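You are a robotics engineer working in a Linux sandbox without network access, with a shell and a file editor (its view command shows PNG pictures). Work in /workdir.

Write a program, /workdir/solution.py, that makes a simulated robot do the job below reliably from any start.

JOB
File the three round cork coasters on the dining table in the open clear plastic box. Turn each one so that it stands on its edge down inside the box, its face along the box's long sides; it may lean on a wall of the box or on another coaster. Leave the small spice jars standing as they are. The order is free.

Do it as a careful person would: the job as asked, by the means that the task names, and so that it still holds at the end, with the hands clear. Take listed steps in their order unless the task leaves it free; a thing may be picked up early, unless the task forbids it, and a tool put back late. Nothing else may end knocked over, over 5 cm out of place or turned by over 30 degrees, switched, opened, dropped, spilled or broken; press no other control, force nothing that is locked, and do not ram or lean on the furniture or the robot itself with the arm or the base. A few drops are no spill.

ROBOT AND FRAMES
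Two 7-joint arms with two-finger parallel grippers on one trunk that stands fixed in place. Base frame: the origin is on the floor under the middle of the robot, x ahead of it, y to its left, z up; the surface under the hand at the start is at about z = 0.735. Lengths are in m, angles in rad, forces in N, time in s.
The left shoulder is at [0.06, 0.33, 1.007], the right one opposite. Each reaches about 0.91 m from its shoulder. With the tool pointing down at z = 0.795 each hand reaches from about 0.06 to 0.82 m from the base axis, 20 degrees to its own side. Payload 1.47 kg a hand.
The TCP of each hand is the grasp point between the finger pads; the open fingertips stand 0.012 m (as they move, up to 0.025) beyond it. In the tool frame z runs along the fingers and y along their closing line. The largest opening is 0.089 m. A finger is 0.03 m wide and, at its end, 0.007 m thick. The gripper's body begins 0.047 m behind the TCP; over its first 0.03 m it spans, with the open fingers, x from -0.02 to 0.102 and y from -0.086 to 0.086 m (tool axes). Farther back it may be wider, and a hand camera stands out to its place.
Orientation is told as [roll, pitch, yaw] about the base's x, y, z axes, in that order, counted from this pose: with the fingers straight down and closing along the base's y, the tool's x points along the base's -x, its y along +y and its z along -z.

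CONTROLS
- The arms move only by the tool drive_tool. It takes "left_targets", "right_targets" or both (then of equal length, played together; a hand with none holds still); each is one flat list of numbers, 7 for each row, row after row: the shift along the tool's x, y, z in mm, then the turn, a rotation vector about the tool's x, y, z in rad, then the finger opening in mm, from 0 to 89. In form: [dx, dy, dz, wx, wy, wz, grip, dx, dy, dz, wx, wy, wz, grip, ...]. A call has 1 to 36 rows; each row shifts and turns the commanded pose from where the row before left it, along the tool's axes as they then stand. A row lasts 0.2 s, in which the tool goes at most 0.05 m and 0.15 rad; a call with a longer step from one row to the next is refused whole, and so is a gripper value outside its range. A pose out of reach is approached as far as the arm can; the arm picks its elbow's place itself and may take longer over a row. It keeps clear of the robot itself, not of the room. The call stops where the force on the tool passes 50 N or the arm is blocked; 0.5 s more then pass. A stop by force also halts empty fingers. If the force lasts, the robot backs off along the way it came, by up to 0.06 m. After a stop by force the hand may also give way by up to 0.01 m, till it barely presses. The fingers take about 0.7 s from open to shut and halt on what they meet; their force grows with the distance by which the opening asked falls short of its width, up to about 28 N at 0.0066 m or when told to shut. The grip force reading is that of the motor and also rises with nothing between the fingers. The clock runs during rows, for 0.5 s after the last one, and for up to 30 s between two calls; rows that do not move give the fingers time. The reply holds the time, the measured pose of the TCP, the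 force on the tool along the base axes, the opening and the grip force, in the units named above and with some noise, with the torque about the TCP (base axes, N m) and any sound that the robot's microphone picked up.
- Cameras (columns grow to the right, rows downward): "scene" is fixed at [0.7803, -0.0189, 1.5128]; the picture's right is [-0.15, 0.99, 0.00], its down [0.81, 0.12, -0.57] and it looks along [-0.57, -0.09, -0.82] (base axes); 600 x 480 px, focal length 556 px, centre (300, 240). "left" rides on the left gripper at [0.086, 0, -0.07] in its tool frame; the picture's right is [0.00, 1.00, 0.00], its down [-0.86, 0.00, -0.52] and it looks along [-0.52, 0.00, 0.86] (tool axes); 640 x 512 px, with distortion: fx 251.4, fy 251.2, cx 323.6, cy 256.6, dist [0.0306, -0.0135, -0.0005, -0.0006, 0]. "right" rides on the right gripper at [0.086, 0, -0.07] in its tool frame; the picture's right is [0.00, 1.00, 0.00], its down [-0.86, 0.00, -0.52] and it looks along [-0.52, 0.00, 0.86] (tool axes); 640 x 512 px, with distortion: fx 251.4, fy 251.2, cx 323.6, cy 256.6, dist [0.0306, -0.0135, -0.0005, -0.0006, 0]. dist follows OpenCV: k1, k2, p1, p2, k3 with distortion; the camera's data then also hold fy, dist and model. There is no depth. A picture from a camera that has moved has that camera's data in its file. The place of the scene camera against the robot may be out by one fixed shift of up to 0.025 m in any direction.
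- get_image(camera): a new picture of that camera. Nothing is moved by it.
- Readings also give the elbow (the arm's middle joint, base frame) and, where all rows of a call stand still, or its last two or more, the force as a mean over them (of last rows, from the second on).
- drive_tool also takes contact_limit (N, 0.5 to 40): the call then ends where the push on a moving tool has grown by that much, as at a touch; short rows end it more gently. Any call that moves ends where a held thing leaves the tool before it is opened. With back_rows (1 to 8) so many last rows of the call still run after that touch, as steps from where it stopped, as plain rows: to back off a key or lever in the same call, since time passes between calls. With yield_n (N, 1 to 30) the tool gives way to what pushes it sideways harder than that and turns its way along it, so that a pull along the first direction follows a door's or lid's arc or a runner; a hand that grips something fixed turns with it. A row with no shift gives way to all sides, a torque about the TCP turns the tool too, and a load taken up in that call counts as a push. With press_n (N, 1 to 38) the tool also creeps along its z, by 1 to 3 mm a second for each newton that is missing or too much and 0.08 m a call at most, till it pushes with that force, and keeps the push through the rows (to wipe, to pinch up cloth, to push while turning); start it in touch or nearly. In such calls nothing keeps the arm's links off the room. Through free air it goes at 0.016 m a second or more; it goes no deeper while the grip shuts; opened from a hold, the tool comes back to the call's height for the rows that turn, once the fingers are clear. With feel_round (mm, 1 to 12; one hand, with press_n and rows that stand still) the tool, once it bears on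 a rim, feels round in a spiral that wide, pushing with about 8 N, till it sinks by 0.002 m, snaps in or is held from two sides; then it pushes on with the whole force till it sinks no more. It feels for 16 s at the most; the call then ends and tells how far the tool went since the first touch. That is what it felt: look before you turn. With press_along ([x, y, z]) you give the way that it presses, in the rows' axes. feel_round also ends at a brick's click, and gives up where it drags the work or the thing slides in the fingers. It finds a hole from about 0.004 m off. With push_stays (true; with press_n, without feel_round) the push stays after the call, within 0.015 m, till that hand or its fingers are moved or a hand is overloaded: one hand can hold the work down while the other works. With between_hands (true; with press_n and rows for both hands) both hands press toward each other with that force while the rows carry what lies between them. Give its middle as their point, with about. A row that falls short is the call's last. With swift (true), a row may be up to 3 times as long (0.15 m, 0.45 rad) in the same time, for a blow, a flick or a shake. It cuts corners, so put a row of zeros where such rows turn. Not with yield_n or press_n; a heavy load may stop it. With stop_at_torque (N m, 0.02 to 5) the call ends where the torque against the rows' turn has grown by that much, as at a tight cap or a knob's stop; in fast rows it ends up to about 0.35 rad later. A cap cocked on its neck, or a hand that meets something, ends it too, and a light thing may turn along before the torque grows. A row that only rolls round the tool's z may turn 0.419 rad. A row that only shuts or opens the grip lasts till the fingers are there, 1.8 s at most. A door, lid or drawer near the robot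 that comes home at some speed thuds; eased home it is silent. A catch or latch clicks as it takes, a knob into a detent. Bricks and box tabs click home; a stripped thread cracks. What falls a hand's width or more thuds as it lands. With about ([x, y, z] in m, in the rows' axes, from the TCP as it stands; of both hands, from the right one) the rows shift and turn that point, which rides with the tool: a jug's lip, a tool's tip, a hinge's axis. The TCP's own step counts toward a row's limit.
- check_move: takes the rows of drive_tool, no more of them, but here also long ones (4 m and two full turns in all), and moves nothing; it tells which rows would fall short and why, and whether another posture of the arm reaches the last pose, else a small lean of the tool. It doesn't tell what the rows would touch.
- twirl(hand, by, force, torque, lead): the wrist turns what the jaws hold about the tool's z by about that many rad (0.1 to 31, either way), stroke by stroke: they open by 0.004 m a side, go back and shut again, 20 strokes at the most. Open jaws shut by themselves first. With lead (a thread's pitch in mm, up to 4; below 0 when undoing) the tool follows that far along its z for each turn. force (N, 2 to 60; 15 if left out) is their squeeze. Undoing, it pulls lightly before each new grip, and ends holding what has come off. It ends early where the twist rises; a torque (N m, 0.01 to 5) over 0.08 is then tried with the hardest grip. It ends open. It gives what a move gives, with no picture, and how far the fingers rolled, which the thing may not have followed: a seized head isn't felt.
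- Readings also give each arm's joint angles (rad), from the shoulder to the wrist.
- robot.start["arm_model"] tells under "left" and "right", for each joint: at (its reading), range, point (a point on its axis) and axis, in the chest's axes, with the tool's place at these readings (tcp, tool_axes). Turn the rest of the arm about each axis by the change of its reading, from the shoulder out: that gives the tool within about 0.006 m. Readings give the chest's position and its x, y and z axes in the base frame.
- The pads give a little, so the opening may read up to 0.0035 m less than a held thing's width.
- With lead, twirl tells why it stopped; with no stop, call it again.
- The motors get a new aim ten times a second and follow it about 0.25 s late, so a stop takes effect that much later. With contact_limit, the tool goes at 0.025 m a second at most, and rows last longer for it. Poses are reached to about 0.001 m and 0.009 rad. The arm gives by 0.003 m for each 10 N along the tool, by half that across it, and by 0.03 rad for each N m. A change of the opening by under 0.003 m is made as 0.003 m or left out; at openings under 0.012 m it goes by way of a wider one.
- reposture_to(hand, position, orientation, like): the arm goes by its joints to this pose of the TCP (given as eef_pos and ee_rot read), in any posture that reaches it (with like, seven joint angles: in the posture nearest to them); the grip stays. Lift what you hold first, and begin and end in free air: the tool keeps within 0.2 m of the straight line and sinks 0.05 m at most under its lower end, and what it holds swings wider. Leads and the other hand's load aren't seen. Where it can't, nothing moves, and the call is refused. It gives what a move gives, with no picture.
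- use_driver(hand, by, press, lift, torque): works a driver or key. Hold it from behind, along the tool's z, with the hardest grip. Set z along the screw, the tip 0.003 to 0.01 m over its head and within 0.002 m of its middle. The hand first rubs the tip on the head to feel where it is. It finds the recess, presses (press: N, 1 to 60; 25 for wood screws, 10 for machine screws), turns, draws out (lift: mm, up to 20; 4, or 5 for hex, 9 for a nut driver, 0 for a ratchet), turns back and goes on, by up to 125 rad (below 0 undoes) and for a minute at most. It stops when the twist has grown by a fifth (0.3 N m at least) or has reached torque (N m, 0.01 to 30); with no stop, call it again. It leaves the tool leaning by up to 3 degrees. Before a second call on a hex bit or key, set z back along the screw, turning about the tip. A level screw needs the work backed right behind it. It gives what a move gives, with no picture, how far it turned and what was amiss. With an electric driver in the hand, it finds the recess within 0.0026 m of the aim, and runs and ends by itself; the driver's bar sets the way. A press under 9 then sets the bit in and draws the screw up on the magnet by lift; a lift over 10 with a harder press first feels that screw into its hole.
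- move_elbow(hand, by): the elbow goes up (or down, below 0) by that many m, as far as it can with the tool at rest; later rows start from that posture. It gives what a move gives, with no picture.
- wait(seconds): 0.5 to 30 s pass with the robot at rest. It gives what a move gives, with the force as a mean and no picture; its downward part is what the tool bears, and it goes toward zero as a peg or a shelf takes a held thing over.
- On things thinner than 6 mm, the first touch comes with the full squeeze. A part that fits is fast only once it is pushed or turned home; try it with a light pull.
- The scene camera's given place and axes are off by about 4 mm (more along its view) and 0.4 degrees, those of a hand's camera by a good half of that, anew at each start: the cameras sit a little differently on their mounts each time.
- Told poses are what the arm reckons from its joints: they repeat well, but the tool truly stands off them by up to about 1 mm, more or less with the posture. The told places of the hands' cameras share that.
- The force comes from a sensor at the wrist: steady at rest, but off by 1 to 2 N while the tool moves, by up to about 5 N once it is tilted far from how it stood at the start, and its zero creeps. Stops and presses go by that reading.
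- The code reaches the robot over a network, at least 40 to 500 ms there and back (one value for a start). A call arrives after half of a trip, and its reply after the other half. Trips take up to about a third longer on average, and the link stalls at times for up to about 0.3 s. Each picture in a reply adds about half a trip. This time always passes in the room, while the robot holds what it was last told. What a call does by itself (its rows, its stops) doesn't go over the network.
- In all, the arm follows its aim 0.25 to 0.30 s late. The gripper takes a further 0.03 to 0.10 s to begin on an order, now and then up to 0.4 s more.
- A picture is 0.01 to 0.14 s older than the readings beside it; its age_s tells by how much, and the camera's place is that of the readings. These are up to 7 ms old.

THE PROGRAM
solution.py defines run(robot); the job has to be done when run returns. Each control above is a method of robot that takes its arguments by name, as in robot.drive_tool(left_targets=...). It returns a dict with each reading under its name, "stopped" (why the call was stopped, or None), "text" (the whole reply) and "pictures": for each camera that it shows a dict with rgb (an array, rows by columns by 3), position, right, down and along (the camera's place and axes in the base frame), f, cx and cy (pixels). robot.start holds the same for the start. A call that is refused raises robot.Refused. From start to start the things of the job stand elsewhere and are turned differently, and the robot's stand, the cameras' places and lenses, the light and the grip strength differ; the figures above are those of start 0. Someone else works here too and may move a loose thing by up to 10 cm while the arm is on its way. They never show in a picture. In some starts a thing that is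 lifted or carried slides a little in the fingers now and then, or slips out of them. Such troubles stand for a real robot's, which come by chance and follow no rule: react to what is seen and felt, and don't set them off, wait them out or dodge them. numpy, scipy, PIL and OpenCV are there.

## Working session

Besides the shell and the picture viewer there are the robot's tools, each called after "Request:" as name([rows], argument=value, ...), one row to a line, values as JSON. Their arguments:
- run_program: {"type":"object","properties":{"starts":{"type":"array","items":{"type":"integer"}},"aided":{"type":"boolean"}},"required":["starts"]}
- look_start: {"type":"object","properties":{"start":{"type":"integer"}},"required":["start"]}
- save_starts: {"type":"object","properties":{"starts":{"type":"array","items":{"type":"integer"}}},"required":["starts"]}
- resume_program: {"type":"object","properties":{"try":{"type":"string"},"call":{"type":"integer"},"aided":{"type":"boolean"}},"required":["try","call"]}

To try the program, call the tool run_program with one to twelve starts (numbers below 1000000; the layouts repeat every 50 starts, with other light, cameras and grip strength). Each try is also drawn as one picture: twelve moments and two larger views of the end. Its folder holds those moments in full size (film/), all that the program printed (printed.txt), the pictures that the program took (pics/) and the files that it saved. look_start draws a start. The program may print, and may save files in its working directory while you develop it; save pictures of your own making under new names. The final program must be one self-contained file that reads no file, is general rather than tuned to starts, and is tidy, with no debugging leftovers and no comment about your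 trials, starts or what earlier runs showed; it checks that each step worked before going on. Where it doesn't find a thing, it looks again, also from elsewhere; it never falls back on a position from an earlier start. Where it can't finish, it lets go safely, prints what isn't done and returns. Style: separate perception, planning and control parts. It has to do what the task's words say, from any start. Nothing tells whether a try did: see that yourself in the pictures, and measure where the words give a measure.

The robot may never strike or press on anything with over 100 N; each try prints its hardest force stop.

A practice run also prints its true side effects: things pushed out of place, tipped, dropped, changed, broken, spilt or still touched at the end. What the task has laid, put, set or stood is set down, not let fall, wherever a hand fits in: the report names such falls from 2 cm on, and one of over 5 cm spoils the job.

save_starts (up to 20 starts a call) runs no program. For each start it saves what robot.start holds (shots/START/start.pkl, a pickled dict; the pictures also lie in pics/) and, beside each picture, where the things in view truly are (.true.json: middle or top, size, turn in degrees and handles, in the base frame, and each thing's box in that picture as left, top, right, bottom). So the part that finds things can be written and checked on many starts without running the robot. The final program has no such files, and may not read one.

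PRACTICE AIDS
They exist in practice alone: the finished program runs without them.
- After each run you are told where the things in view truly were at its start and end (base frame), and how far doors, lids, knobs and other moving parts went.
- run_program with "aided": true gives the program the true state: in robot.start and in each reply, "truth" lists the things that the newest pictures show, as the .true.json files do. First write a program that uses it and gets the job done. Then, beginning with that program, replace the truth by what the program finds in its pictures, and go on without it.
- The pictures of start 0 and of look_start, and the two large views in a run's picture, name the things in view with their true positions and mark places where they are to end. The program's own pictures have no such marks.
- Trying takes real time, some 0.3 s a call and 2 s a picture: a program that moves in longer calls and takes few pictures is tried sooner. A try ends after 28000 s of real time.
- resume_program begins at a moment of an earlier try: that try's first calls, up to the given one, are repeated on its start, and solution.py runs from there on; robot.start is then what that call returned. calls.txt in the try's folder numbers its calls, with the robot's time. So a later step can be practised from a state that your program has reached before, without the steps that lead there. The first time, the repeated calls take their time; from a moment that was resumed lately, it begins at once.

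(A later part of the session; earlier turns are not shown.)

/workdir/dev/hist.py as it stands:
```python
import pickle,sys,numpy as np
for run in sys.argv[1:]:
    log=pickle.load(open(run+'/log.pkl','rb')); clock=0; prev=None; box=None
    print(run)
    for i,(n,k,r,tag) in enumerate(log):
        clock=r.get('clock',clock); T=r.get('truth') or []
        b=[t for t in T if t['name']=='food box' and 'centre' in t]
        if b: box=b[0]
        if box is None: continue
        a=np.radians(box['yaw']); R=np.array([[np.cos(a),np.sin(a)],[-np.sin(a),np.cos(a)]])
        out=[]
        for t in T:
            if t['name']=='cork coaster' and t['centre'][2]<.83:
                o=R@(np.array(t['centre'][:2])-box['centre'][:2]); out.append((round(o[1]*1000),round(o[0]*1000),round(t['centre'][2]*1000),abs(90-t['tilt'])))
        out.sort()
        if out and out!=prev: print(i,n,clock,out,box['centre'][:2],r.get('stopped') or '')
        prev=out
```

```bash
cd /workdir && cat src/a_head.py src/c_plan.py
```

```text
"""File the cork coasters that lie on the spice jars upright in the clear box.

Each coaster is pinched by its faces where it overhangs its jar, turned upright, stood on the
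floor of the box by touch and left leaning on a long wall or on the coaster before it.
One that has slumped in the box is swung upright; one on the table goes back on a jar first.
Lengths are in metres, angles in radians, places in the robot's base frame.
"""
import itertools
from collections import namedtuple

import cv2
import numpy as np
from scipy.ndimage import map_coordinates
from scipy.optimize import linear_sum_assignment, minimize
from scipy.spatial.transform import Rotation

# ======================================================================================
# The things, the hand and shared geometry
# ======================================================================================

TABLE = 0.735
COASTERS = 3
COASTER_RADIUS, COASTER_THICKNESS = 0.047, 0.006
JAR_RADIUS, JAR_TOP = 0.023, TABLE + 0.096
BOX_HALF = np.array([0.081, 0.045])
BOX_FLOOR, BOX_RIM = TABLE + 0.004, TABLE + 0.061
WALLS = (1, -1)                                    # the box's long walls, along its short axis
WALL_LEAN, WALL_OFFSET = np.radians(7), 0.035      # of a coaster that stands against a long wall

HANDS = ("left", "right")
SIDE = {"left": 1, "right": -1}
FULL_OPENING = 0.089
TOOL_DOWN = np.diag([-1.0, 1.0, -1.0])
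CAMERA_PLACE = np.array([0.086, 0.0, -0.07])
UP = np.array([0.0, 0.0, 1.0])

Pose = namedtuple("Pose", "p R")
Disc = namedtuple("Disc", "centre normal")


def unit(v):
    v = np.asarray(v, float)
    return v / np.maximum(np.linalg.norm(v, axis=-1, keepdims=True), 1e-12)


def heading(angle):
    return np.array([np.cos(angle), np.sin(angle), 0.0])


def turn(rotvec):
    return Rotation.from_rotvec(rotvec).as_matrix()


def frame(z, y):
    """Tool axes with the fingers along z and their closing line as near to y as can be."""
    z = unit(z)
    y = unit(y - z * np.dot(y, z))
    return np.column_stack([np.cross(y, z), y, z])


def shifted(pose, by):
    return Pose(pose.p + by, pose.R)


def plane_axes(normal):
    """Two axes of the plane with this normal; the second one points up the slope."""
    level = np.cross(UP, normal)
    level = unit(level) if np.linalg.norm(level) > 1e-6 else heading(0)
    return level, np.cross(normal, level)


def flat_distance(a, b):
    return np.linalg.norm((np.asarray(a) - b)[..., :2], axis=-1)


class Box(namedtuple("Box", "x y yaw")):
    """The box's place on the table; its own axes are long, short and up."""

    @property
    def centre(self):
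        return np.array([self.x, self.y, 0.0])

    @property
    def axes(self):
        return turn(UP * self.yaw)

    def to_base(self, points):
        return np.asarray(points) @ self.axes.T + self.centre

    def to_own(self, points):
        return (np.asarray(points) - self.centre) @ self.axes


class Stand(namedtuple("Stand", "wall lean along offset twist")):
    """How a coaster stands in the box: the wall it leans to, its lean, its place along the box,
    its distance from the box's middle line at the rim's height, and its turn out of line."""

    @property
    def lane(self):
        """The distance of its foot from the box's middle line."""
        return self.offset - (BOX_RIM - BOX_FLOOR) * np.tan(self.lean)

    @property
    def overreach(self):
        """How far it would stick through the box's walls."""
        ends = abs(self.along) + COASTER_RADIUS - BOX_HALF[0]
        sides = max(abs(self.offset), abs(self.lane) + 0.006) + COASTER_THICKNESS / 2 - BOX_HALF[1]
        return max(ends, sides, 0)

    def disc(self, box):
        length = heading(box.yaw + self.twist)
        rise = UP * np.cos(self.lean) + self.wall * np.cross(UP, length) * np.sin(self.lean)
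        foot = box.to_base([self.along, self.wall * self.lane, BOX_FLOOR])
        return Disc(foot + rise * COASTER_RADIUS, np.cross(rise, length))


def wall_stand(wall, along):
    """How a coaster stands that leans on this long wall itself."""
    return Stand(wall, WALL_LEAN, along, WALL_OFFSET, 0)


# ======================================================================================
# Planning: the arms' kinematics, what they could touch, and the choice of ways
# ======================================================================================

PINCH_OPENING, RELEASE_OPENING, TIPPING_OPENING = 0.024, 0.013, 0.020
FINGER_TIP, FINGER_WIDTH = 0.025, 0.030
# The middle of a pinched coaster in the hand's axes. One that is to stand against another is taken
# by its shoulder, so that the fingers stay outside the other's outline and cannot tip it.
MIDDLE_GRIP = np.array([0.0, 0.0, 0.050])
SHOULDER_GRIPS = np.array([[0.031, 0, 0.046], [-0.031, 0, 0.046], [0.014, 0, 0.054], [-0.014, 0, 0.054]])
# A coaster is wider than the jaws open: one that lies on the table is taken by its rim, off its middle.
RIM_GRIPS = np.array([[0.036, 0, 0.009], [-0.034, 0, 0.009]])
RIM_OPENING = 0.075
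STAND_OFF = 0.045            # way in from beside a coaster
HOVER = 0.115                # height over a grasp at which the hand travels
TRAVEL_HEIGHT = JAR_TOP + HOVER
ENTRY = 0.125                # height of a coaster's foot over the box's floor before it goes in
LAST_DROP = 0.022            # the part of the way down that is felt
TIPPING_LEAN = np.radians(5)                 # a coaster let go at this lean comes to rest on its wall
LANE_PITCH = COASTER_THICKNESS + 0.001
WALL_SHIFT, NEXT_SHIFT = 0.011, 0.016        # stagger along the box
CLEARANCE, COMFORT = 0.008, 0.04
GOOD_ENOUGH = 2.0            # the cost of a way that ends the search for a better one

# Balls (x, y, z, radius) that cover the hand in its own axes, with nearly shut fingers.
HAND_BALLS = np.array(
    [(x, y, 0.012, 0.012) for x in (-0.007, 0.007) for y in (-0.008, 0.008)]
    + [(0, s * y, z, r) for s in (-1, 1) for y, z, r in
       ((0.018, -0.018, 0.020), (0.042, -0.048, 0.022), (0.025, -0.074, 0.034), (0.022, -0.112, 0.040))]
    + [(-0.040, 0, -0.092, 0.032), (0.055, 0, -0.100, 0.020), (0.088, 0, -0.076, 0.028),
       (0, 0, -0.158, 0.062), (0, 0, -0.205, 0.048), (0, 0, -0.252, 0.052)])
OPEN_FINGER_BALLS = np.array([(0, s * y, z, r) for s in (-1, 1) for y, z, r in
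                              ((0.049, 0.0, 0.016), (0.060, -0.030, 0.022), (0.068, -0.060, 0.022))])

Cylinder = namedtuple("Cylinder", "centre axis radius half_height")


def coaster_solid(disc):
    return Cylinder(disc.centre, disc.normal, COASTER_RADIUS, COASTER_THICKNESS / 2)


def column(place, radius, top):
    return Cylinder(np.array([place[0], place[1], (top + TABLE) / 2]), UP, radius, (top - TABLE) / 2)


TRUNK = column([-0.03, 0], 0.04, 1.6)


def held_balls(grip):
    """Balls round the rim of a pinched coaster whose middle is at grip in the hand's axes."""
    angles = np.linspace(0, 2 * np.pi, 16, endpoint=False)
    ring = (COASTER_RADIUS - 0.005) * np.column_stack([np.cos(angles), 0 * angles, np.sin(angles)])
    return np.column_stack([ring + grip, np.full(len(ring), 0.006)])


class Arm:
    """Kinematics of one arm; every method works on many postures at once."""

    def __init__(self, start, hand):
        model = start["arm_model"][hand]
        chest, chest_axes = np.array(start["chest position"]), np.array(start["chest axes"])
        self.rest, self.limits = np.array(model["at"]), np.array(model["range"])
        self.points = np.array(model["point"]) @ chest_axes + chest
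        self.axes = unit(np.array(model["axis"]) @ chest_axes)
        tool_axes = Rotation.from_matrix((np.array(model["tool_axes"]) @ chest_axes).T).as_matrix()
        self.tool = Pose(np.array(model["tcp"]) @ chest_axes + chest, tool_axes)
        self.shoulder = self.points[0]
        self.cross = np.array([np.cross(np.eye(3), axis) for axis in self.axes])

    def chain(self, q):
        """A point on each joint's axis, the axes, and the tool's pose."""
        change = (q - self.rest)[..., None, None]
        joints = np.eye(3) + np.sin(change) * self.cross + (1 - np.cos(change)) * (self.cross @ self.cross)
        R, shift = np.tile(np.eye(3), (len(q), 1, 1)), np.zeros((len(q), 3))
        points, axes = np.zeros((2, len(q), 7, 3))
        for i in range(7):
            points[:, i], axes[:, i] = R @ self.points[i] + shift, R @ self.axes[i]
            R = R @ joints[:, i]
            shift = points[:, i] - R @ self.points[i]
        return points, axes, Pose(R @ self.tool.p + shift, R @ self.tool.R)

    def follow(self, q, path):
        """Postures along tool paths, moving the joints as little as possible, as the robot does."""
        postures, reached = [], np.ones(len(q), bool)
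        for step in range(path.p.shape[1]):
            before = q
            for _ in range(3):
                points, axes, tool = self.chain(q)
                twist = np.cross(tool.R, path.R[:, step], axis=1).sum(axis=2) / 2
                miss = np.concatenate([path.p[:, step] - tool.p, 0.25 * twist], axis=1)
                Jt = np.concatenate([np.cross(axes, tool.p[:, None] - points), 0.25 * axes], axis=2)
                move = Jt @ np.linalg.solve(Jt.transpose(0, 2, 1) @ Jt + 2e-5 * np.eye(6), miss[..., None])
                q = q + np.clip(move[..., 0], -0.4, 0.4)
            reached &= (np.linalg.norm(miss, axis=1) < 0.002) & (np.abs(q - before).max(axis=1) < 0.55)
            postures.append(q)
        return np.stack(postures, axis=1), reached

    def balls(self, q, load=None):
        """Centres and radii of balls that cover the arm, from the shoulder out to its load."""
        points, axes, tool = self.chain(q)
        shoulder, elbow, wrist, across = points[:, 0], points[:, 3], points[:, 4], axes[:, 5]
        back = axes[:, 4] * np.sign(np.sum(axes[:, 4] * (elbow - wrist), axis=1, keepdims=True))
        links = [((shoulder + elbow) / 2, 0.075), (elbow, 0.085), (wrist + 0.25 * back, 0.06),
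                 (wrist + 0.16 * back, 0.06), (wrist + 0.08 * back, 0.075),
                 (wrist + 0.06 * across, 0.052), (wrist - 0.06 * across, 0.052),
                 ((wrist + tool.p - 0.22 * tool.R[:, :, 2]) / 2, 0.052)]
        own = HAND_BALLS if load is None else np.vstack([HAND_BALLS, load])
        carried = tool.p[:, None] + own[:, :3] @ tool.R.transpose(0, 2, 1)
        centres = np.concatenate([np.stack([c for c, _ in links], axis=1), carried], axis=1)
        return centres, np.concatenate([[r for _, r in links], own[:, 3]])

    def strain(self, q):
        """0 for an easy posture, 1 or more near a joint's end or with the elbow stretched."""
        spare = np.minimum(q - self.limits[:, 0], self.limits[:, 1] - q).min(axis=-1)
        points = self.chain(q)[0]
        span = np.linalg.norm(points[:, 4] - points[:, 0], axis=-1)
        return np.maximum(np.clip((0.35 - spare) / 0.27, 0, None), np.clip((span - 0.61) / 0.033, 0, None))


def solid_distance(excess):
    """Signed distance from a solid, given by how much a point exceeds it in each direction."""
    return np.linalg.norm(np.maximum(excess, 0), axis=-1) + np.minimum(excess.max(axis=-1), 0)


class Room(namedtuple("Room", "solids box filed other_arm")):
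    """What an arm has to keep clear of: cylinders, the box and what stands in it, the other arm and the table."""

    def without(self, disc):
        return self._replace(solids=[s for s in self.solids if np.linalg.norm(s.centre - disc.centre) > 0.01])

    def cleared(self, place):
        """The room without whatever is at this place on the table."""
        return self._replace(solids=[s for s in self.solids if flat_distance(s.centre, place) > 0.03])

    def clearance(self, arm, q, load=None):
        centres, radii = arm.balls(q, load)
        gaps = [centres[..., 2] - TABLE + CLEARANCE]
        for solid in self.solids + [coaster_solid(stand.disc(self.box)) for stand in self.filed]:
            offset = centres - solid.centre
            along = offset @ solid.axis
            across = np.sqrt(np.maximum(np.sum(offset ** 2, axis=-1) - along ** 2, 0))
            gaps.append(solid_distance(np.stack([across - solid.radius, abs(along) - solid.half_height], -1)))
        if self.box is not None:
            gaps.append(solid_distance(abs(self.box.to_own(centres) - UP * TABLE) - [*BOX_HALF, BOX_RIM - TABLE]))
        gap = (np.min(gaps, axis=0) - radii).min(axis=1)

        others, other_radii = self.other_arm
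        apart = np.sum(centres ** 2, -1)[..., None] + np.sum(others ** 2, -1) - 2 * centres @ others.T
        gap = np.minimum(gap, (np.sqrt(abs(apart)) - other_radii - radii[:, None]).min(axis=(1, 2)) - 0.03)
        outer, outer_radii = centres[:, 3:], radii[3:]
        trunk = np.hypot(flat_distance(outer, arm.shoulder), np.maximum(outer[..., 2] - arm.shoulder[2], 0)) - 0.06
        trunk = np.minimum(trunk, np.linalg.norm(outer - arm.shoulder, axis=-1) - 0.10)
        gap = np.minimum(gap, (trunk - outer_radii).min(axis=1))
        upper_arm = np.linalg.norm(centres[:, 8:, None] - centres[:, None, :2], axis=-1) - radii[:2]
        return np.minimum(gap, (upper_arm - radii[8:, None]).min(axis=(1, 2)))


def glide(start, end, steps, long_way=False, ease=False):
    """Tool poses from start to end: straight, swinging the fingers' direction while rolling about it."""
    t = np.linspace(0, 1, steps + 1)[1:]
    if ease:
        t = t - np.sin(2 * np.pi * t) / (4 * np.pi)
    axis = np.cross(start.R[:, 2], end.R[:, 2])
    swing = unit(axis) * np.arctan2(np.linalg.norm(axis), start.R[:, 2] @ end.R[:, 2])
    rest = (turn(swing) @ start.R).T @ end.R
    roll = np.arctan2(rest[1, 0], rest[0, 0])
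    if long_way:
        roll -= 2 * np.pi * np.sign(roll)
    R = turn(t[:, None] * swing) @ start.R @ turn(t[:, None] * UP * roll)
    return Pose(start.p + t[:, None] * (end.p - start.p), R)


# One stretch of a way: where it ends, whether it rolls the long way round, what is near, what is held.
Leg = namedtuple("Leg", "end long_way room load", defaults=(False, None, None))
Way = namedtuple("Way", "cost risk q pose legs details")


def extend(arm, options, steps):
    """Try out options (way so far, further legs, their price, details); return the ways that work, best first."""
    ways = [Way(way.cost + price, 0, way.q, way.pose, way.legs + list(legs), {**way.details, **details})
            for way, legs, price, details in options]
    for index, count in zip(range(-len(steps), 0), steps):
        if not ways:
            break
        paths = [glide(way.pose, way.legs[index].end, count, way.legs[index].long_way) for way in ways]
        start = np.array([way.q for way in ways])
        postures, reached = arm.follow(start, Pose(*map(np.array, zip(*paths))))
        kept = []
        for way, q in itertools.compress(zip(ways, postures), reached):
            leg = way.legs[index]
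            strain = arm.strain(q)
            if strain.max() > max(1, strain[0]) or strain[-1] > 1:
                continue
            gap = leg.room.clearance(arm, q, leg.load)
            if gap.min() < min(CLEARANCE, gap[0]) or gap[-1] < CLEARANCE:
                continue
            travel = np.abs(np.diff(np.vstack([way.q, q]), axis=0)).sum()
            risk = max(way.risk, 0.6 * strain.max() ** 2 + 1.5 * max(0, 1 - gap.min() / COMFORT) ** 2)
            kept.append(way._replace(cost=way.cost + 0.04 * travel + risk - way.risk, risk=risk, q=q[-1], pose=leg.end))
        ways = kept
    return sorted(ways, key=lambda way: way.cost)


def easy_posture(arm, pose):
    """The posture for a tool pose near pointing down that has the elbow up and the joints well off their ends."""
    seeds = np.array([[swing, 0.2, 0, 2.0, 0, 1.0, roll] for swing in (-0.5, 0, 0.5) for roll in (-2, 0, 2)], float)
    paths = [glide(Pose(p, R), pose, 20) for p, R in zip(*arm.chain(seeds)[2])]
    q, reached = arm.follow(seeds, Pose(*map(np.array, zip(*paths))))
    q = q[:, -1]
    return q[np.argmin(abs(q[:, 2]) + abs(q[:, 4]) + 5 * arm.strain(q) + 100 * ~reached)]


def travel(arm, way, goals, room, load=None):
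    """Ways on to any of the goals (pose, price, details), rolling the hand either way round."""
    options = [(way, [Leg(pose, long_way, room, load)], price, details)
               for pose, price, details in goals for long_way in (False, True)]
    return extend(arm, options, [24])


def pinch_poses(disc, R, grip):
    """Over, beside and at a coaster that is taken with the hand's axes R."""
    lifted = disc.normal * np.sign(disc.normal[2]) * 0.001
    at = Pose(disc.centre + lifted - R @ grip, R)
    beside = shifted(at, -R[:, 2] * STAND_OFF)
    return shifted(beside, UP * HOVER), beside, at


def plan_pinch(arm, way, disc, room, grip):
    """Ways to pinch a coaster on its jar and to lift it, from the robot's side, where the table is bare.

    The hand may first swing out sideways: that brings the wrist up, clear of the table.
    """
    near = room.cleared(disc.centre)
    outward = np.arctan2(*(disc.centre - arm.shoulder)[1::-1])
    swings = [(pinch_poses(disc, frame(heading(outward + off), sign * UP), grip)[0], 0, {"swing": off, "sign": sign})
              for off in (-1.0, 1.0) for sign in (1, -1)]
    swung = travel(arm, way, swings, room)
    options = []
    for off in np.radians(np.arange(-110, 111, 5)) - outward:
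        starts = [(way, sign, long_way) for sign in (1, -1) for long_way in (False, True)]
        starts += [(w, w.details["sign"], False) for w in swung if 0 < off / w.details["swing"] < 1]
        for start, sign, long_way in starts:
            R = frame(heading(outward + off), sign * UP)
            over, beside, at = pinch_poses(disc, R, grip)
            legs = [Leg(over, long_way, room), Leg(beside, False, near), Leg(at, False, near),
                    Leg(shifted(at, UP * HOVER), False, near, held_balls(grip))]
            options.append((start, legs, 0.3 * off ** 2, {"pinch": R}))
    return extend(arm, options, [24, 5, 3, 4])


# Where a coaster is to stand: the wall it leans to (+1 or -1 along the box's short axis), its foot's
# place along the box and from the box's middle line, and the coasters it leans on; and how the hand
# holds it there: its lean to that wall, the hand's slant in the coaster's plane and its facing.
Slot = namedtuple("Slot", "wall along lane behind lean slant facing")


def slot_poses(box, slot, grip):
    """Hand poses over the box, inside its rim, just over its floor and at the floor."""
    wall = slot.wall * box.axes[:, 1]
    rise = UP * np.cos(slot.lean) + wall * np.sin(slot.lean)
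    normal = np.cross(rise, box.axes[:, 0])
    R = frame(turn(normal * slot.slant) @ -rise, slot.facing * normal)
    foot = box.to_base([slot.along, slot.wall * slot.lane, BOX_FLOOR])
    at = Pose(foot + rise * COASTER_RADIUS - R @ grip, R)
    inward = -wall * 0.010 * (slot.lean > 0)
    return (shifted(at, rise * ENTRY + inward), shifted(at, rise * 0.04 + inward),
            shifted(at, rise * LAST_DROP + inward * 0.3), at)


def free_slot(box, filed, wall):
    """The next free place at this wall, with the hand straight behind the coaster."""
    row = [stand for stand in filed if stand.wall == wall]
    if not row:
        return Slot(wall, wall * WALL_SHIFT, wall_stand(wall, 0).lane, [], WALL_LEAN, 0, 1)
    front = min(row, key=lambda stand: stand.lane)
    return Slot(wall, -np.copysign(NEXT_SHIFT, front.along), front.lane - LANE_PITCH,
                [stand.disc(box) for stand in row], max(front.lean - np.radians(2), TIPPING_LEAN), 0, 1)


def fingertips(pose):
    """Points along the ends of the nearly shut fingers."""
    return pose.p + np.linspace(-0.5, 0.5, 7)[:, None] * pose.R[:, 0] * FINGER_WIDTH + pose.R[:, 2] * FINGER_TIP


def release_height(at, behind):
    """How far short of this pose the hand has to stop for its fingers to clear the rim and these coasters."""
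    tips = fingertips(at)
    height = max(0.0, BOX_RIM + 0.003 - tips[:, 2].min())
    for disc in behind:
        across, up = np.array(plane_axes(disc.normal)) @ (tips - disc.centre).T
        outline = np.sqrt(np.maximum((COASTER_RADIUS + 0.002) ** 2 - across ** 2, 0))
        height = max(height, np.max(outline - up))
    return height


def tipping_pose(box, slot, pose):
    """Where the opened hand has to go from this pose for its trailing finger to tip the coaster to its wall."""
    height = fingertips(pose)[:, 2].min() - BOX_FLOOR
    play = (TIPPING_OPENING - COASTER_THICKNESS) / 2
    return shifted(pose, slot.wall * box.axes[:, 1] * (height * (np.tan(TIPPING_LEAN) - np.tan(slot.lean)) + play))


def priced_slots(box, filed, grip, walls):
    """Every way to stand the next coaster, with its price, the cheapest first.

    Far from the robot the hand may lean back from the wall; it then tips the coaster over after letting go.
    """
    slots, backs, slants = [], np.radians([0, 7, 14, 21]), np.radians(range(-36, 37, 12))
    for wall, back, slant, facing in itertools.product(walls, backs, slants, (1, -1)):
        free = free_slot(box, filed, wall)
        slot = free._replace(lean=free.lean - back, slant=slant, facing=facing)
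        fall = release_height(slot_poses(box, slot, grip)[-1], slot.behind)
        tipping = back * (20 if slot.behind else 2.5)
        slots.append((tipping + 2 * slant ** 2 + (fall / 0.010) ** 2, slot))
    return sorted(slots, key=lambda priced: priced[0])


def plan_filing(arm, ways, room, grip, walls):
    """Ways on from these ways that stand the pinched coaster at one of these walls, best first."""
    load, slots, found = held_balls(grip), priced_slots(room.box, room.filed, grip, walls), []
    outside = room._replace(box=None, filed=[])
    for first in range(0, len(slots), 16):
        if not ways or found and found[0].cost < ways[0].cost + slots[first][0] + 0.6:
            break
        options = []
        for price, slot in slots[first:first + 16]:
            over, _, _, at = slot_poses(room.box, slot, grip)
            for way, long_way in itertools.product(ways, (False, True)):
                legs = [Leg(over, long_way, room, load), Leg(shifted(at, UP * 0.002), False, outside, load)]
                options.append((way, legs, price, {"slot": slot}))
        found = sorted(found + extend(arm, options, [24, 5]), key=lambda way: way.cost)
    return found


def bare_walls(filed):
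    return [wall for wall in WALLS if all(stand.wall != wall for stand in filed)]


def plan_coaster(arms, ways, rooms, disc, walls, grips):
    """The best way to file this coaster at one of these walls, or None; its details tell how."""
    best = None
    for grip in grips:
        for hand in HANDS:
            start = ways[hand]._replace(details={"hand": hand, "disc": disc, "grip": grip})
            pinched = plan_pinch(arms[hand], start, disc, rooms[hand], grip)
            for way in plan_filing(arms[hand], pinched[:4], rooms[hand].without(disc), grip, walls)[:1]:
                if best is None or way.cost < best.cost:
                    best = way
        if best and best.cost < GOOD_ENOUGH:
            break
    return best


def plan_next(arms, ways, rooms, lying):
    """Share out the coasters, one to each bare wall and the rest against those; return the way to begin with."""
    filed = rooms[HANDS[0]].filed
    bare = bare_walls(filed)
    lined = filed + [wall_stand(wall, wall * WALL_SHIFT) for wall in bare]
    later = {hand: room._replace(filed=lined) for hand, room in rooms.items()}
    options = [[plan_coaster(arms, ways, rooms, disc, [wall], [MIDDLE_GRIP]) for wall in bare]
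               + [plan_coaster(arms, ways, later, disc, WALLS, SHOULDER_GRIPS)] for disc in lying]
    costs = np.array([[way.cost if way else 100 for way in row] for row in options])
    places = list(range(len(bare))) + [len(bare)] * max(len(lying) - len(bare), 0)
    shared = [options[row][places[col]] for row, col in zip(*linear_sum_assignment(costs[:, places] ** 2))]
    due = [way for way in shared if way and bool(way.details["slot"].behind) != bool(bare)]
    return max(due, key=lambda way: way.cost, default=None)


def plan_inspection(arm, way, room):
    """Ways to a pose from which the hand's camera looks down between the box's long walls."""
    goals = []
    for lean, slant, facing in itertools.product((0, 0.3, -0.3), (0, 0.35, -0.35), (1, -1)):
        over = slot_poses(room.box, Slot(1, 0, 0, [], lean, slant, facing), MIDDLE_GRIP)[0]
        aside = room.box.to_own(over.p + over.R @ CAMERA_PLACE)[1]
        goals.append((shifted(over, -aside * room.box.axes[:, 1]), 3 * lean ** 2 + slant ** 2, {}))
    return travel(arm, way, goals, room)


def righting_poses(box, stand, count, R):
    """Hand poses at which the side of the shut fingertips catches a slumped coaster's top and swings it over.

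    It turns about its foot, which lies at the other wall, until the count of coasters in the box stands there.
    Nothing has to slide, so the light box stays put.
    """
    wall = stand.wall * box.axes[:, 1]
    toe = R @ [-np.sign(wall @ R[:, 0]) * FINGER_WIDTH / 2, -0.015 * R[2, 1], FINGER_TIP]
    heel, last = stand.lane + COASTER_THICKNESS / 2, count * COASTER_THICKNESS - WALL_OFFSET - 0.0045
    lean, reach = np.linspace([stand.lean, 0.087], [np.arcsin((last - heel) / 0.081), 0.081], 7).T[..., None]
    arc = box.to_base([stand.along, stand.wall * heel, BOX_FLOOR]) + reach * (UP * np.cos(lean) + wall * np.sin(lean))
    arc[:, 2] = np.maximum(arc[:, 2], BOX_RIM + 0.001)
    return [Pose(point - toe, R) for point in [arc[0] + wall * 0.018, *arc]]


def plan_righting(arm, way, room, stand, count):
    """Ways to reach down outside the box to a slumped coaster and to swing it upright."""
    length, width, _ = room.box.axes.T
    near, options = room._replace(box=None, filed=[]), []
    for lean, slant, facing in itertools.product((0, 0.15, -0.15, -0.3), (0, 0.25, -0.25, 0.5, -0.5), (1, -1)):
        R = frame(-UP - stand.wall * width * lean + length * slant, facing * length)
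        first, *_, last = righting_poses(room.box, stand, count, R)
        for long_way in (False, True):
            legs = [Leg(shifted(first, UP * ENTRY), long_way, room), Leg(first, False, near), Leg(last, False, near)]
            options.append((way, legs, 20 * lean ** 2 + 4 * slant ** 2, {}))
    return extend(arm, options, [24, 6, 4])


def plan_laying(arm, ways, room, jars, level, grip, load):
    """Ways on from these ways that lay the held coaster on one of the jars; level is a hand's axes that suit."""
    options = []
    for way, jar, angle in itertools.product(ways, jars, np.radians(range(-180, 180, 20))):
        R = turn(UP * angle) @ level
        at = Pose(np.append(jar[:2], JAR_TOP + COASTER_THICKNESS / 2) - R @ grip, R)
        over_box = 30 * max(0, 0.15 - flat_distance(np.linspace(way.pose.p, jar, 12)[1:], room.box.centre).min())
        for long_way in (False, True):
            legs = [Leg(shifted(at, UP * HOVER), long_way, room, load), Leg(at, False, room.cleared(jar), load)]
            options.append((way, legs, 0.1 * angle ** 2 + over_box, {"jar": jar}))
    return extend(arm, options, [24, 4])


def plan_salvage(arm, way, room, disc, jars):
    """Ways to take a coaster off the table by its rim and to lay it on one of the jars."""
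    found = []
    for grip in RIM_GRIPS:
        options = []
        for angle, long_way in itertools.product(np.radians(range(0, 360, 15)), (False, True)):
            R = turn(UP * angle) @ TOOL_DOWN
            low = Pose(disc.centre - R @ grip + UP * LAST_DROP, R)
            over = shifted(low, UP * (TRAVEL_HEIGHT - low.p[2]))
            stops = ((over, long_way), (low, False), (over, False))
            options.append((way, [Leg(*stop, room, OPEN_FINGER_BALLS) for stop in stops], 0, {"grip": grip}))
        for taken in extend(arm, options, [24, 8, 4])[:2]:
            found += plan_laying(arm, [taken], room, jars, taken.pose.R, grip, OPEN_FINGER_BALLS)[:1]
    return sorted(found, key=lambda way: way.cost)


def station(hand, place, tilt):
    """A pose high over the table, place being mirrored for the right hand, whose camera looks down and inwards."""
    side = SIDE[hand]
    return Pose(np.multiply(place, [1, side, 1]), turn([-side * tilt, 0, 0]) @ turn(-side * UP * np.pi / 2) @ TOOL_DOWN)


PARKING = ((0.42, 0.42, 1.06), 0.3)
LOOKOUTS = [((0.50, 0.15, 1.07), 0.08), ((0.62, 0.30, 1.02), 0.0), ((0.40, 0.40, 1.07), -0.1)]
```

```bash
cd /workdir && cat src/d_control.py src/e_job.py
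```

```text
# ======================================================================================
# Control: checked motions of the two hands
# ======================================================================================

Pace = namedtuple("Pace", "shift turn")      # the most per row of 0.2 s
BRISK, CARRY, CAREFUL = Pace(0.048, 0.145), Pace(0.035, 0.13), Pace(0.012, 0.06)
NUDGE, FEEL = Pace(0.004, 0.02), Pace(0.002, 0.02)
MOST_ROWS = 36


class Setback(Exception):
    """A step did not go as planned."""


class Hands:
    def __init__(self, robot):
        self.robot, self.reading = robot, robot.start
        self.opening = {hand: FULL_OPENING for hand in HANDS}

    def pose(self, hand):
        R = Rotation.from_euler("xyz", self.reading[f"{hand}_ee_rot"]).as_matrix() @ TOOL_DOWN
        return Pose(np.array(self.reading[f"{hand}_eef_pos"]), R)

    def joints(self, hand):
        return np.array(self.reading[f"{hand}_joint angles"])

    def holds(self, hand):
        """Whether something keeps the fingers farther apart than they are told to be."""
        return self.reading[f"{hand}_width"] > self.opening[hand] + 0.002

    def _drive(self, hand, rows, **limits):
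        rows = np.column_stack([rows, np.full(len(rows), 1000 * self.opening[hand])])
        for first in range(0, len(rows), MOST_ROWS):
            targets = {f"{hand}_targets": rows[first:first + MOST_ROWS].ravel().tolist()}
            try:
                self.reading = self.robot.drive_tool(**targets, **limits)
            except self.robot.Refused as refusal:
                raise Setback(f"a move of the {hand} hand was refused: {refusal}") from refusal
            if self.reading["stopped"]:
                break
        return self.reading["stopped"]

    def _rows(self, hand, legs, pace):
        start, rows = self.pose(hand), []
        for leg in legs:
            fine = self._steps(start, glide(start, leg.end, 40, leg.long_way))
            length = np.linalg.norm(fine.reshape(-1, 2, 3), axis=2).sum(axis=0) / [1000 * pace.shift, pace.turn]
            ease = pace is not FEEL
            count = int(length.max() * (1.5 if ease else 1)) + 1
            rows.append(self._steps(start, glide(start, leg.end, count, leg.long_way, ease)))
            start = leg.end
        return np.vstack(rows)

    @staticmethod
    def _steps(start, path):
        p, R = np.vstack([start.p, path.p]), np.concatenate([start.R[None], path.R])
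        back = R[:-1].transpose(0, 2, 1)
        shifts = (back @ np.diff(p, axis=0)[..., None])[..., 0]
        return np.column_stack([1000 * shifts, Rotation.from_matrix(back @ R[1:]).as_rotvec()])

    def follow(self, hand, legs, pace, **limits):
        """Go along the legs and make sure of having arrived."""
        stopped = self._drive(hand, self._rows(hand, legs, pace), **limits)
        pose, goal = self.pose(hand), legs[-1].end
        if stopped:
            raise Setback(f"the {hand} hand was stopped: {stopped}")
        if np.linalg.norm(pose.p - goal.p) > 0.008 or np.linalg.norm(pose.R - goal.R) > 0.07:
            raise Setback(f"the {hand} hand fell short of its goal")

    def move(self, hand, goals, pace, **limits):
        self.follow(hand, [Leg(goal) for goal in goals], pace, **limits)

    def feel_for(self, hand, goal, force=3.0):
        """Creep towards the goal; tell whether something was met on the way."""
        return bool(self._drive(hand, self._rows(hand, [Leg(goal)], FEEL), contact_limit=force))

    def set_opening(self, hand, opening):
        self.opening[hand] = opening
        self._drive(hand, np.zeros((2, 6)))

    def reposture(self, hand, pose, like):
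        """Go to the pose by the joints; tell whether the arm found a way."""
        orientation = Rotation.from_matrix(pose.R @ TOOL_DOWN).as_euler("xyz")
        try:
            self.reading = self.robot.reposture_to(hand=hand, position=pose.p.tolist(),
                                                   orientation=orientation.tolist(), like=like.tolist())
        except self.robot.Refused:
            return False
        return not self.reading["stopped"]

    def picture(self, camera):
        return self.robot.get_image(camera=camera)["pictures"][camera]


# ======================================================================================
# The job: look, pinch, file, check, and make good what has gone amiss
# ======================================================================================

MOST_SETBACKS = 8
UPRIGHT = np.radians(35)     # the most that a filed coaster may lean

# A coaster in a hand: the hand's axes at which it lies level, where in the hand it was taken and
# where it is now, and the wall it is meant for (None if it is to be laid on a jar).
Hold = namedtuple("Hold", "hand level taken grip wall")


def same_way_round(box, before):
    """The box looks alike from both ends: give it the yaw that is nearest to its earlier one."""
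    if before is None:
        return box
    return box._replace(yaw=before.yaw + (box.yaw - before.yaw + np.pi / 2) % np.pi - np.pi / 2)


class Job:
    def __init__(self, robot):
        self.hands = Hands(robot)
        self.arms = {hand: Arm(robot.start, hand) for hand in HANDS}
        self.mounts = {hand: measure_mount(View(robot.start["pictures"][hand], np.zeros(3)),
                                           self.hands.pose(hand), robot.start[f"{hand}_width"]) for hand in HANDS}
        self.box, self.bare_jars = None, []
        # The coasters: on jars, on the table, in the box and in a hand.
        self.lying, self.fallen, self.filed, self.hold = [], [], [], None

    def run(self):
        for _ in range(MOST_SETBACKS):
            try:
                self.survey()
                while step := self.next_step():
                    step()
                break
            except Setback as setback:
                print(f"Setback: {setback}.")
                self.withdraw()
        self.finish()

    def next_step(self):
        if self.hold:
            return self.file_held if self.hold.wall else self.lay_held
        if self.slumped():
            return self.right_slumped
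        if self.lying:
            return self.pinch_next
        return self.salvage if self.fallen else None

    def finish(self):
        """Put down what is still held, and tell how the job stands."""
        for _ in range(COASTERS):
            try:
                if self.hold:
                    self.lay_held()
            except Setback as setback:
                print(f"A coaster could not be put down: {setback}.")
                self.withdraw()
        upright = len(self.filed) - len(self.slumped())
        print("All coasters stand in the box." if upright == COASTERS else
              f"Not done: only {upright} of {COASTERS} coasters are seen to stand upright in the box.")

    # ---- what is known

    def look(self, hand):
        return View(self.hands.picture(hand), self.mounts[hand])

    def here(self, hand):
        return Way(0, 0, self.hands.joints(hand), self.hands.pose(hand), [], {"hand": hand})

    def room(self, hand):
        other = HANDS[1 - HANDS.index(hand)]
        centres, radii = self.arms[other].balls(self.hands.joints(other)[None], OPEN_FINGER_BALLS)
        jars = self.bare_jars + [disc.centre for disc in self.lying]
        solids = [coaster_solid(disc) for disc in self.lying] + [column(jar, JAR_RADIUS, JAR_TOP) for jar in jars]
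        solids += [TRUNK, column(self.arms[other].shoulder, 0.08, 1.08)]
        return Room(solids, self.box, self.filed, (centres[0], radii))

    def best_way(self, purpose, plan, *details):
        """The best way that this planner finds for either hand."""
        ways = [way for hand in HANDS for way in plan(self.arms[hand], self.here(hand), self.room(hand), *details)]
        if not ways:
            raise Setback(f"no hand has a way to {purpose}")
        return min(ways, key=lambda way: way.cost)

    def slumped(self):
        return [stand for stand in self.filed if stand.lean > UPRIGHT]

    def outside(self):
        """The coasters that are known to be outside the box."""
        held = [held_disc(self.hands.pose(self.hold.hand), self.hold.grip)] if self.hold else []
        return self.lying + self.fallen + held

    def survey(self):
        """Find the box and every coaster, looking from further places while something is missing."""
        views = []
        for lookout in LOOKOUTS:
            for hand in HANDS:
                self.go_to(hand, station(hand, *lookout))
                views.append(self.look(hand))
                self.park(hand)
            self.lying, self.fallen, box = find_lying(views, JAR_TOP), find_fallen(views), find_box(views)
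            self.bare_jars = [jar for jar in self.bare_jars
                              if all(flat_distance(disc.centre, jar) > 0.03 for disc in self.lying)]
            if box is None:
                continue
            self.box = same_way_round(box, self.box)
            if len(self.outside()) < COASTERS and not self.hold:
                self.inspect_box()
            if len(self.outside()) + len(self.filed) >= COASTERS:
                return
        if box is None:
            raise Setback("the box is not to be seen")

    def look_at_box(self, hand):
        view = self.look(hand)
        box = follow_box(view, self.box)
        if box is None:
            raise Setback("the box is not where it was")
        self.box = box
        return view

    def check_box(self, hand):
        self.hands.set_opening(hand, FULL_OPENING)
        view = self.look_at_box(hand)
        self.filed = find_standing(view, self.box, self.filed, self.outside())

    def inspect_box(self):
        way = self.best_way("look into the box", plan_inspection)
        hand = way.details["hand"]
        self.hands.follow(hand, way.legs, BRISK)
        self.check_box(hand)
        self.park(hand)

    def check_hold(self):
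        if not self.hands.holds(self.hold.hand):
            self.hold = None
            raise Setback("the coaster is not in the fingers")

    def look_past_held(self, hand):
        """See where the box is, what stands in it and how far the held coaster has slid."""
        view, pose = self.look_at_box(hand), self.hands.pose(hand)
        self.check_hold()
        grip = fit_held(view, pose, self.hold.taken)
        if grip is not None:
            self.hold = self.hold._replace(grip=grip)
        self.filed = follow_standing(view, self.box, self.filed, self.outside())

    def look_at_lying(self, hand, planned):
        """The exact place of a level coaster under the hand."""
        view = self.look(hand)
        disc = fit_lying(view, planned.centre)
        if cork_score(view, disc) < 0.6 or np.linalg.norm(disc.centre - planned.centre) > 0.015:
            raise Setback("the coaster is not where it was")
        return Disc(np.append(disc.centre[:2], planned.centre[2]), UP)

    # ---- moving about

    def go_to(self, hand, pose):
        arm = self.arms[hand]
        if self.hands.reposture(hand, pose, easy_posture(arm, pose)):
            return
        ways = travel(arm, self.here(hand), [(pose, 0, {})], self.room(hand))
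        if not ways:
            raise Setback(f"the {hand} hand finds no free way")
        self.hands.follow(hand, ways[0].legs, CARRY)

    def park(self, hand):
        self.go_to(hand, station(hand, *PARKING))

    def withdraw(self):
        """Bring both hands up and out of the way, whatever they were at."""
        for hand in HANDS:
            try:
                pose = self.hands.pose(hand)
                if pose.p[2] < TRAVEL_HEIGHT:
                    if not self.hands.holds(hand):
                        self.hands.set_opening(hand, max(self.hands.opening[hand], RELEASE_OPENING))
                        pose = shifted(pose, -pose.R[:, 2] * STAND_OFF)
                    self.hands.move(hand, [pose, shifted(pose, UP * max(TRAVEL_HEIGHT - pose.p[2], 0))], CAREFUL)
                self.park(hand)
            except Setback as setback:
                print(f"Setback: {setback}.")
        if self.hold and not self.hands.holds(self.hold.hand):
            self.hold = None

    def take(self, hand, level, grip, wall):
        self.hands.set_opening(hand, 0 if wall else RIM_OPENING)
        self.hold = Hold(hand, level, grip, grip, wall)
        self.check_hold()

    # ---- from a jar into the box

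    def pinch_next(self):
        way = plan_next(self.arms, {hand: self.here(hand) for hand in HANDS},
                        {hand: self.room(hand) for hand in HANDS}, self.lying)
        if way is None:
            raise Setback("no hand can bring a coaster to the box")
        hand, planned, grip, R = (way.details[key] for key in ("hand", "disc", "grip", "pinch"))
        self.hands.set_opening(hand, PINCH_OPENING)
        self.hands.follow(hand, way.legs[:-5], BRISK)

        disc = self.look_at_lying(hand, planned)
        _, beside, at = pinch_poses(disc, R, grip)
        self.hands.move(hand, [beside], CARRY)
        if self.look(hand).cork.contrast(disc_body(disc))[0] < 0.2:
            raise Setback("the coaster is not before the fingers")
        self.hands.move(hand, [at], CAREFUL, contact_limit=5)
        self.take(hand, R, grip, way.details["slot"].wall)
        self.lying = [other for other in self.lying if other is not planned]
        self.bare_jars.append(disc.centre)
        self.hands.move(hand, [shifted(at, UP * HOVER)], CARRY)
        self.check_hold()

    def carry_to_box(self, hand):
        """Bring the held coaster over its slot, anew if the box or the coaster turns out to have moved."""
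        for _ in range(4):
            walls = bare_walls(self.filed) or WALLS
            for choice in ([self.hold.wall] if self.hold.wall in walls else [], walls):
                ways = plan_filing(self.arms[hand], [self.here(hand)], self.room(hand), self.hold.grip, choice)
                if ways:
                    break
            if not ways:
                raise Setback("the coaster cannot be brought over the box")
            slot = ways[0].details["slot"]
            self.hands.follow(hand, ways[0].legs[:1], CARRY)
            self.look_past_held(hand)
            over, pose = slot_poses(self.box, slot, self.hold.grip)[0], self.hands.pose(hand)
            if np.linalg.norm(over.p - pose.p) < 0.012 and np.linalg.norm(over.R - pose.R) < 0.2:
                return slot
        raise Setback("the hand does not come to rest over the box")

    def file_held(self):
        hand = self.hold.hand
        slot = self.carry_to_box(hand)
        over, inside, _, _ = slot_poses(self.box, slot, self.hold.grip)
        self.hands.move(hand, [shifted(over, (inside.p - over.p) * 0.65)], CAREFUL)
        self.look_past_held(hand)

        free = free_slot(self.box, self.filed, slot.wall)
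        slot = slot._replace(lane=free.lane, behind=free.behind)
        over, inside, low, at = slot_poses(self.box, slot, self.hold.grip)
        self.hands.move(hand, [inside, low], CAREFUL, contact_limit=5)
        self.check_hold()
        short = release_height(at, slot.behind)
        self.hands.feel_for(hand, shifted(at, unit(low.p - at.p) * (short if short else -0.005)))
        self.let_go(hand, slot)

        self.hands.move(hand, [shifted(over, -slot.wall * self.box.axes[:, 1] * 0.015)], CARRY)
        count = len(self.filed)
        self.check_box(hand)
        self.park(hand)
        if len(self.filed) < count:
            raise Setback("a coaster does not show in the box")

    def let_go(self, hand, slot):
        """Open and draw back; a coaster that is held leaning away from its wall is first tipped towards it."""
        tipping = slot.lean < TIPPING_LEAN
        self.hands.set_opening(hand, TIPPING_OPENING if tipping else RELEASE_OPENING)
        offset = slot.lane + (BOX_RIM - BOX_FLOOR) * np.tan(WALL_LEAN)
        self.hold, self.filed = None, [Stand(slot.wall, WALL_LEAN, slot.along, offset, 0)] + self.filed
        pose = self.hands.pose(hand)
        if tipping:
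            pose = tipping_pose(self.box, slot, pose)
            self.hands.move(hand, [pose], NUDGE)
        self.hands.move(hand, [shifted(pose, UP * 0.04 if tipping else -pose.R[:, 2] * 0.035)], CAREFUL)

    # ---- coasters that have slumped in the box or fallen on the table

    def right_slumped(self):
        """Swing the lowest slumped coaster upright, and with it those that lie on it."""
        slumped, count = self.slumped(), COASTERS - len(self.outside())
        stand = max(slumped, key=lambda stand: stand.lane)
        way = self.best_way("a slumped coaster", plan_righting, stand, count)
        hand, over = way.details["hand"], way.legs[0].end
        self.hands.follow(hand, way.legs[:1], BRISK)
        self.look_at_box(hand)
        self.hands.set_opening(hand, 0)

        beside, *swing = righting_poses(self.box, stand, count, over.R)
        self.hands.move(hand, [shifted(beside, UP * LAST_DROP)], CARRY)
        self.hands.move(hand, [beside, *swing], NUDGE, contact_limit=8)
        back = shifted(swing[-1], stand.wall * self.box.axes[:, 1] * 0.008)
        self.hands.move(hand, [back, over], CAREFUL)
        self.park(hand)
        self.inspect_box()
        if len(self.slumped()) >= len(slumped):
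            raise Setback("a coaster stays slumped")

    def salvage(self):
        """Take a coaster off the table by its rim, to be laid on a jar, where its faces can be pinched."""
        way = self.best_way("a fallen coaster", plan_salvage, self.fallen[0], self.bare_jars)
        hand, grip, over = way.details["hand"], way.details["grip"], way.legs[0].end
        self.hands.set_opening(hand, FULL_OPENING)
        self.hands.follow(hand, way.legs[:1], BRISK)

        at = Pose(self.look_at_lying(hand, self.fallen[0]).centre - over.R @ grip, over.R)
        self.hands.move(hand, [shifted(at, UP * LAST_DROP)], CAREFUL, contact_limit=5)
        if not self.hands.feel_for(hand, shifted(at, -UP * 0.005)) or self.hands.pose(hand).p[2] > at.p[2] + 0.003:
            raise Setback("the fingers do not find the table beside the coaster")
        self.hands.move(hand, [shifted(self.hands.pose(hand), UP * 0.001)], NUDGE)
        self.take(hand, over.R, grip, None)
        self.fallen = self.fallen[1:]
        self.hands.move(hand, [over], CAREFUL)
        self.check_hold()

    def lay_held(self):
        """Lay the held coaster on a bare jar."""
        hand, level, _, grip, wall = self.hold
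        load = held_balls(grip) if wall else OPEN_FINGER_BALLS
        ways = plan_laying(self.arms[hand], [self.here(hand)], self.room(hand), self.bare_jars, level, grip, load)
        if not ways:
            raise Setback("no bare jar can be reached")
        jar, (over, at) = ways[0].details["jar"], (leg.end for leg in ways[0].legs)
        self.hands.follow(hand, ways[0].legs[:1], CARRY)
        self.hands.move(hand, [shifted(at, UP * LAST_DROP)], CAREFUL)
        self.check_hold()
        self.bare_jars = [other for other in self.bare_jars if other is not jar]
        if not self.hands.feel_for(hand, shifted(at, -UP * 0.005), force=2):
            raise Setback("the jar is not where it was")
        self.hands.set_opening(hand, PINCH_OPENING if wall else FULL_OPENING)
        self.hold = None
        self.lying.append(Disc(at.p + at.R @ grip, UP))
        clear = shifted(self.hands.pose(hand), -at.R[:, 2] * STAND_OFF)
        self.hands.move(hand, [clear, shifted(clear, UP * (over.p[2] - clear.p[2]))], CAREFUL)
        self.park(hand)


def run(robot):
    Job(robot).run()
```

```bash
cd /workdir && cat dev/t26.py; cat dev/wrap.py; ls runs/035_start26; cat runs/035_start26/printed.txt | head -40; cat runs/035_start26/calls.txt | sed -n 1,70p | cut -c1-160
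```

```text
exec(open('/workdir/dev/data.py').read())
import sys
log=pickle.load(open(sys.argv[1]+'/log.pkl','rb'))
for i,(n,k,r,tag) in enumerate(log):
    b=[t for t in r.get('truth') or [] if t['name']=='food box' and 'centre' in t]
    if b: box=Box(*b[0]['centre'][:2],np.radians(b[0]['yaw']))
    if 'right_slumped/move' in tag and n=='drive_tool':
        h='left' if 'left_targets' in k else 'right'
        R=Rotation.from_euler('xyz',r[h+'_ee_rot']).as_matrix()@TOOL_DOWN; p=np.array(r[h+'_eef_pos'])
        print(i,h,(box.to_own(p+R[:,2]*.025)*1000).round(1),(box.axes.T@R[:,2]).round(2),(box.axes.T@R[:,0]).round(2))


def run(robot):
    r=LogRobot(robot); now=r.start
    if 'SRC=' in INJECT:
        logs=[pickle.load(open('/workdir/runs/'+n+'/log.pkl','rb')) for n in INJECT.split("SRC='")[1].split("'")[0].split()]
        first=min(logs,key=lambda L:min(abs(e[2]['clock']-now['clock'])+100*np.abs(np.subtract(e[2]['left_joint angles'],now['left_joint angles'])).sum() for e in L if 'clock' in e[2]))[0][2]
        for p in first['pictures'].values(): p['rgb']=cv2.imdecode(p['rgb'],1)[...,::-1].copy()
        r.start=first
    job=Job(r); r.job=job
    if 'SRC=' in INJECT:
        job.hands.reading=r.wait(seconds=0.5)
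        for h in HANDS: job.hands.set_opening(h,FULL_OPENING)
    def true(name): return [t for t in getattr(r,'true',[]) if t['name']==name and 'centre' in t]
    def hook(name,after):
        f=getattr(job,name)
        def g(*a,**k):
            out=f(*a,**k); after(*a); return out
        setattr(job,name,g)
    def boxerr():
        b=true('food box')
        if not b: return ''
        b=Box(*b[0]['centre'][:2],np.radians(b[0]['yaw'])); e=same_way_round(job.box,b)
        return 'box err %.0f %.0f %.1f'%(*b.to_own(e.centre)[:2]*1000,np.degrees(e.yaw-b.yaw))
    hook('survey',lambda: r.say('# survey',boxerr(),[d.centre.round(3).tolist() for d in job.lying+job.fallen]))
    hook('look_past_held',lambda *a: r.say('# held',(job.hold.grip*1000).round(),boxerr(),np.round(job.filed,3).tolist()))
    hook('let_go',lambda h,s: (r.say('# slot',s[:3],np.degrees(s[4:6])),r.notes.append('%s:l%.0f'%(h[0],np.degrees(s.lean)))))
    for n in ('salvage','lay_held','right_slumped'): hook(n,lambda n=n: r.notes.append(n))
    hook('check_box',lambda *a: r.say('# check',boxerr(),np.round(job.filed,3).tolist()))
    r.notes=[]
    try:
        exec(INJECT,{**globals(),**locals()})
        job.run(); r.wait(seconds=15); r.get_image(camera='scene')
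        print(*r.notes,'seen',[round(np.degrees(s.lean)) for s in job.filed],'t',r.last['clock'])
    finally: r.dump()
calls.txt
film
film.png
log.pkl
pics
printed.txt
solution.py
trace.txt
Setback: the left hand was stopped: the held thing left the tool.
Setback: a coaster stays slumped.
Setback: a coaster stays slumped.
Setback: a coaster stays slumped.
Setback: a coaster stays slumped.
Setback: no hand has a way to a slumped coaster.
Setback: no hand has a way to a slumped coaster.
Setback: no hand has a way to a slumped coaster.
Not done: only 0 of 3 coasters are seen to stand upright in the box.
DROP1.05 seen [49] t 344.8
1 6.3 s reposture_to
2 6.4 s get_image
3 8.5 s reposture_to
4 14.2 s reposture_to
5 14.3 s get_image
6 16.4 s reposture_to
7 27.2 s drive_tool
8 32.6 s drive_tool
9 32.7 s get_image
10 34.4 s drive_tool
11 34.5 s get_image
12 37.0 s drive_tool
13 38.2 s drive_tool
14 39.8 s drive_tool
15 46.4 s drive_tool
16 47.6 s drive_tool
17 48.8 s drive_tool
18 52.4 s wait
19 52.4 s get_image
20 55.5 s reposture_to
21 56.3 s reposture_to
22 58.9 s reposture_to
23 59.0 s get_image
24 61.7 s reposture_to
25 64.3 s reposture_to
26 64.3 s get_image
27 67.0 s reposture_to
28 70.7 s drive_tool
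29 71.7 s drive_tool
30 71.8 s get_image
31 75.3 s reposture_to
32 80.4 s drive_tool
33 80.4 s get_image
34 82.2 s drive_tool
35 83.8 s drive_tool
36 91.6 s drive_tool
37 94.8 s drive_tool
38 99.2 s drive_tool
39 101.7 s reposture_to
40 105.0 s drive_tool
41 107.6 s drive_tool
42 107.7 s get_image
43 110.5 s reposture_to
44 112.2 s reposture_to
45 113.0 s reposture_to
46 115.6 s reposture_to
47 115.6 s get_image
48 118.3 s reposture_to
49 120.3 s reposture_to
50 120.3 s get_image
51 122.4 s reposture_to
52 126.3 s drive_tool
53 127.4 s drive_tool
54 127.5 s get_image
55 130.2 s reposture_to
56 134.5 s drive_tool
57 134.6 s get_image
58 136.3 s drive_tool
59 137.9 s drive_tool
60 145.7 s drive_tool
61 148.5 s drive_tool
62 152.9 s drive_tool
63 155.5 s reposture_to
64 159.0 s drive_tool
65 161.4 s drive_tool
66 161.4 s get_image
67 164.0 s reposture_to
68 164.8 s reposture_to
69 165.7 s reposture_to
70 168.3 s reposture_to
```

```bash
cd /workdir && python dev/t26.py 035_start26 2>&1 | head -60; python dev/hist.py 035_start26 2>&1 | head -40
```

```text
Traceback (most recent call last):
  File "/workdir/dev/t26.py", line 3, in <module>
    log=pickle.load(open(sys.argv[1]+'/log.pkl','rb'))
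                    ~~~~^^^^^^^^^^^^^^^^^^^^^^^^^^^^^
FileNotFoundError: [Errno 2] No such file or directory: '035_start26/log.pkl'
Traceback (most recent call last):
  File "/workdir/dev/hist.py", line 3, in <module>
    log=pickle.load(open(run+'/log.pkl','rb')); clock=0; prev=None; box=None
                    ~~~~^^^^^^^^^^^^^^^^^^^^^
FileNotFoundError: [Errno 2] No such file or directory: '035_start26/log.pkl'
```

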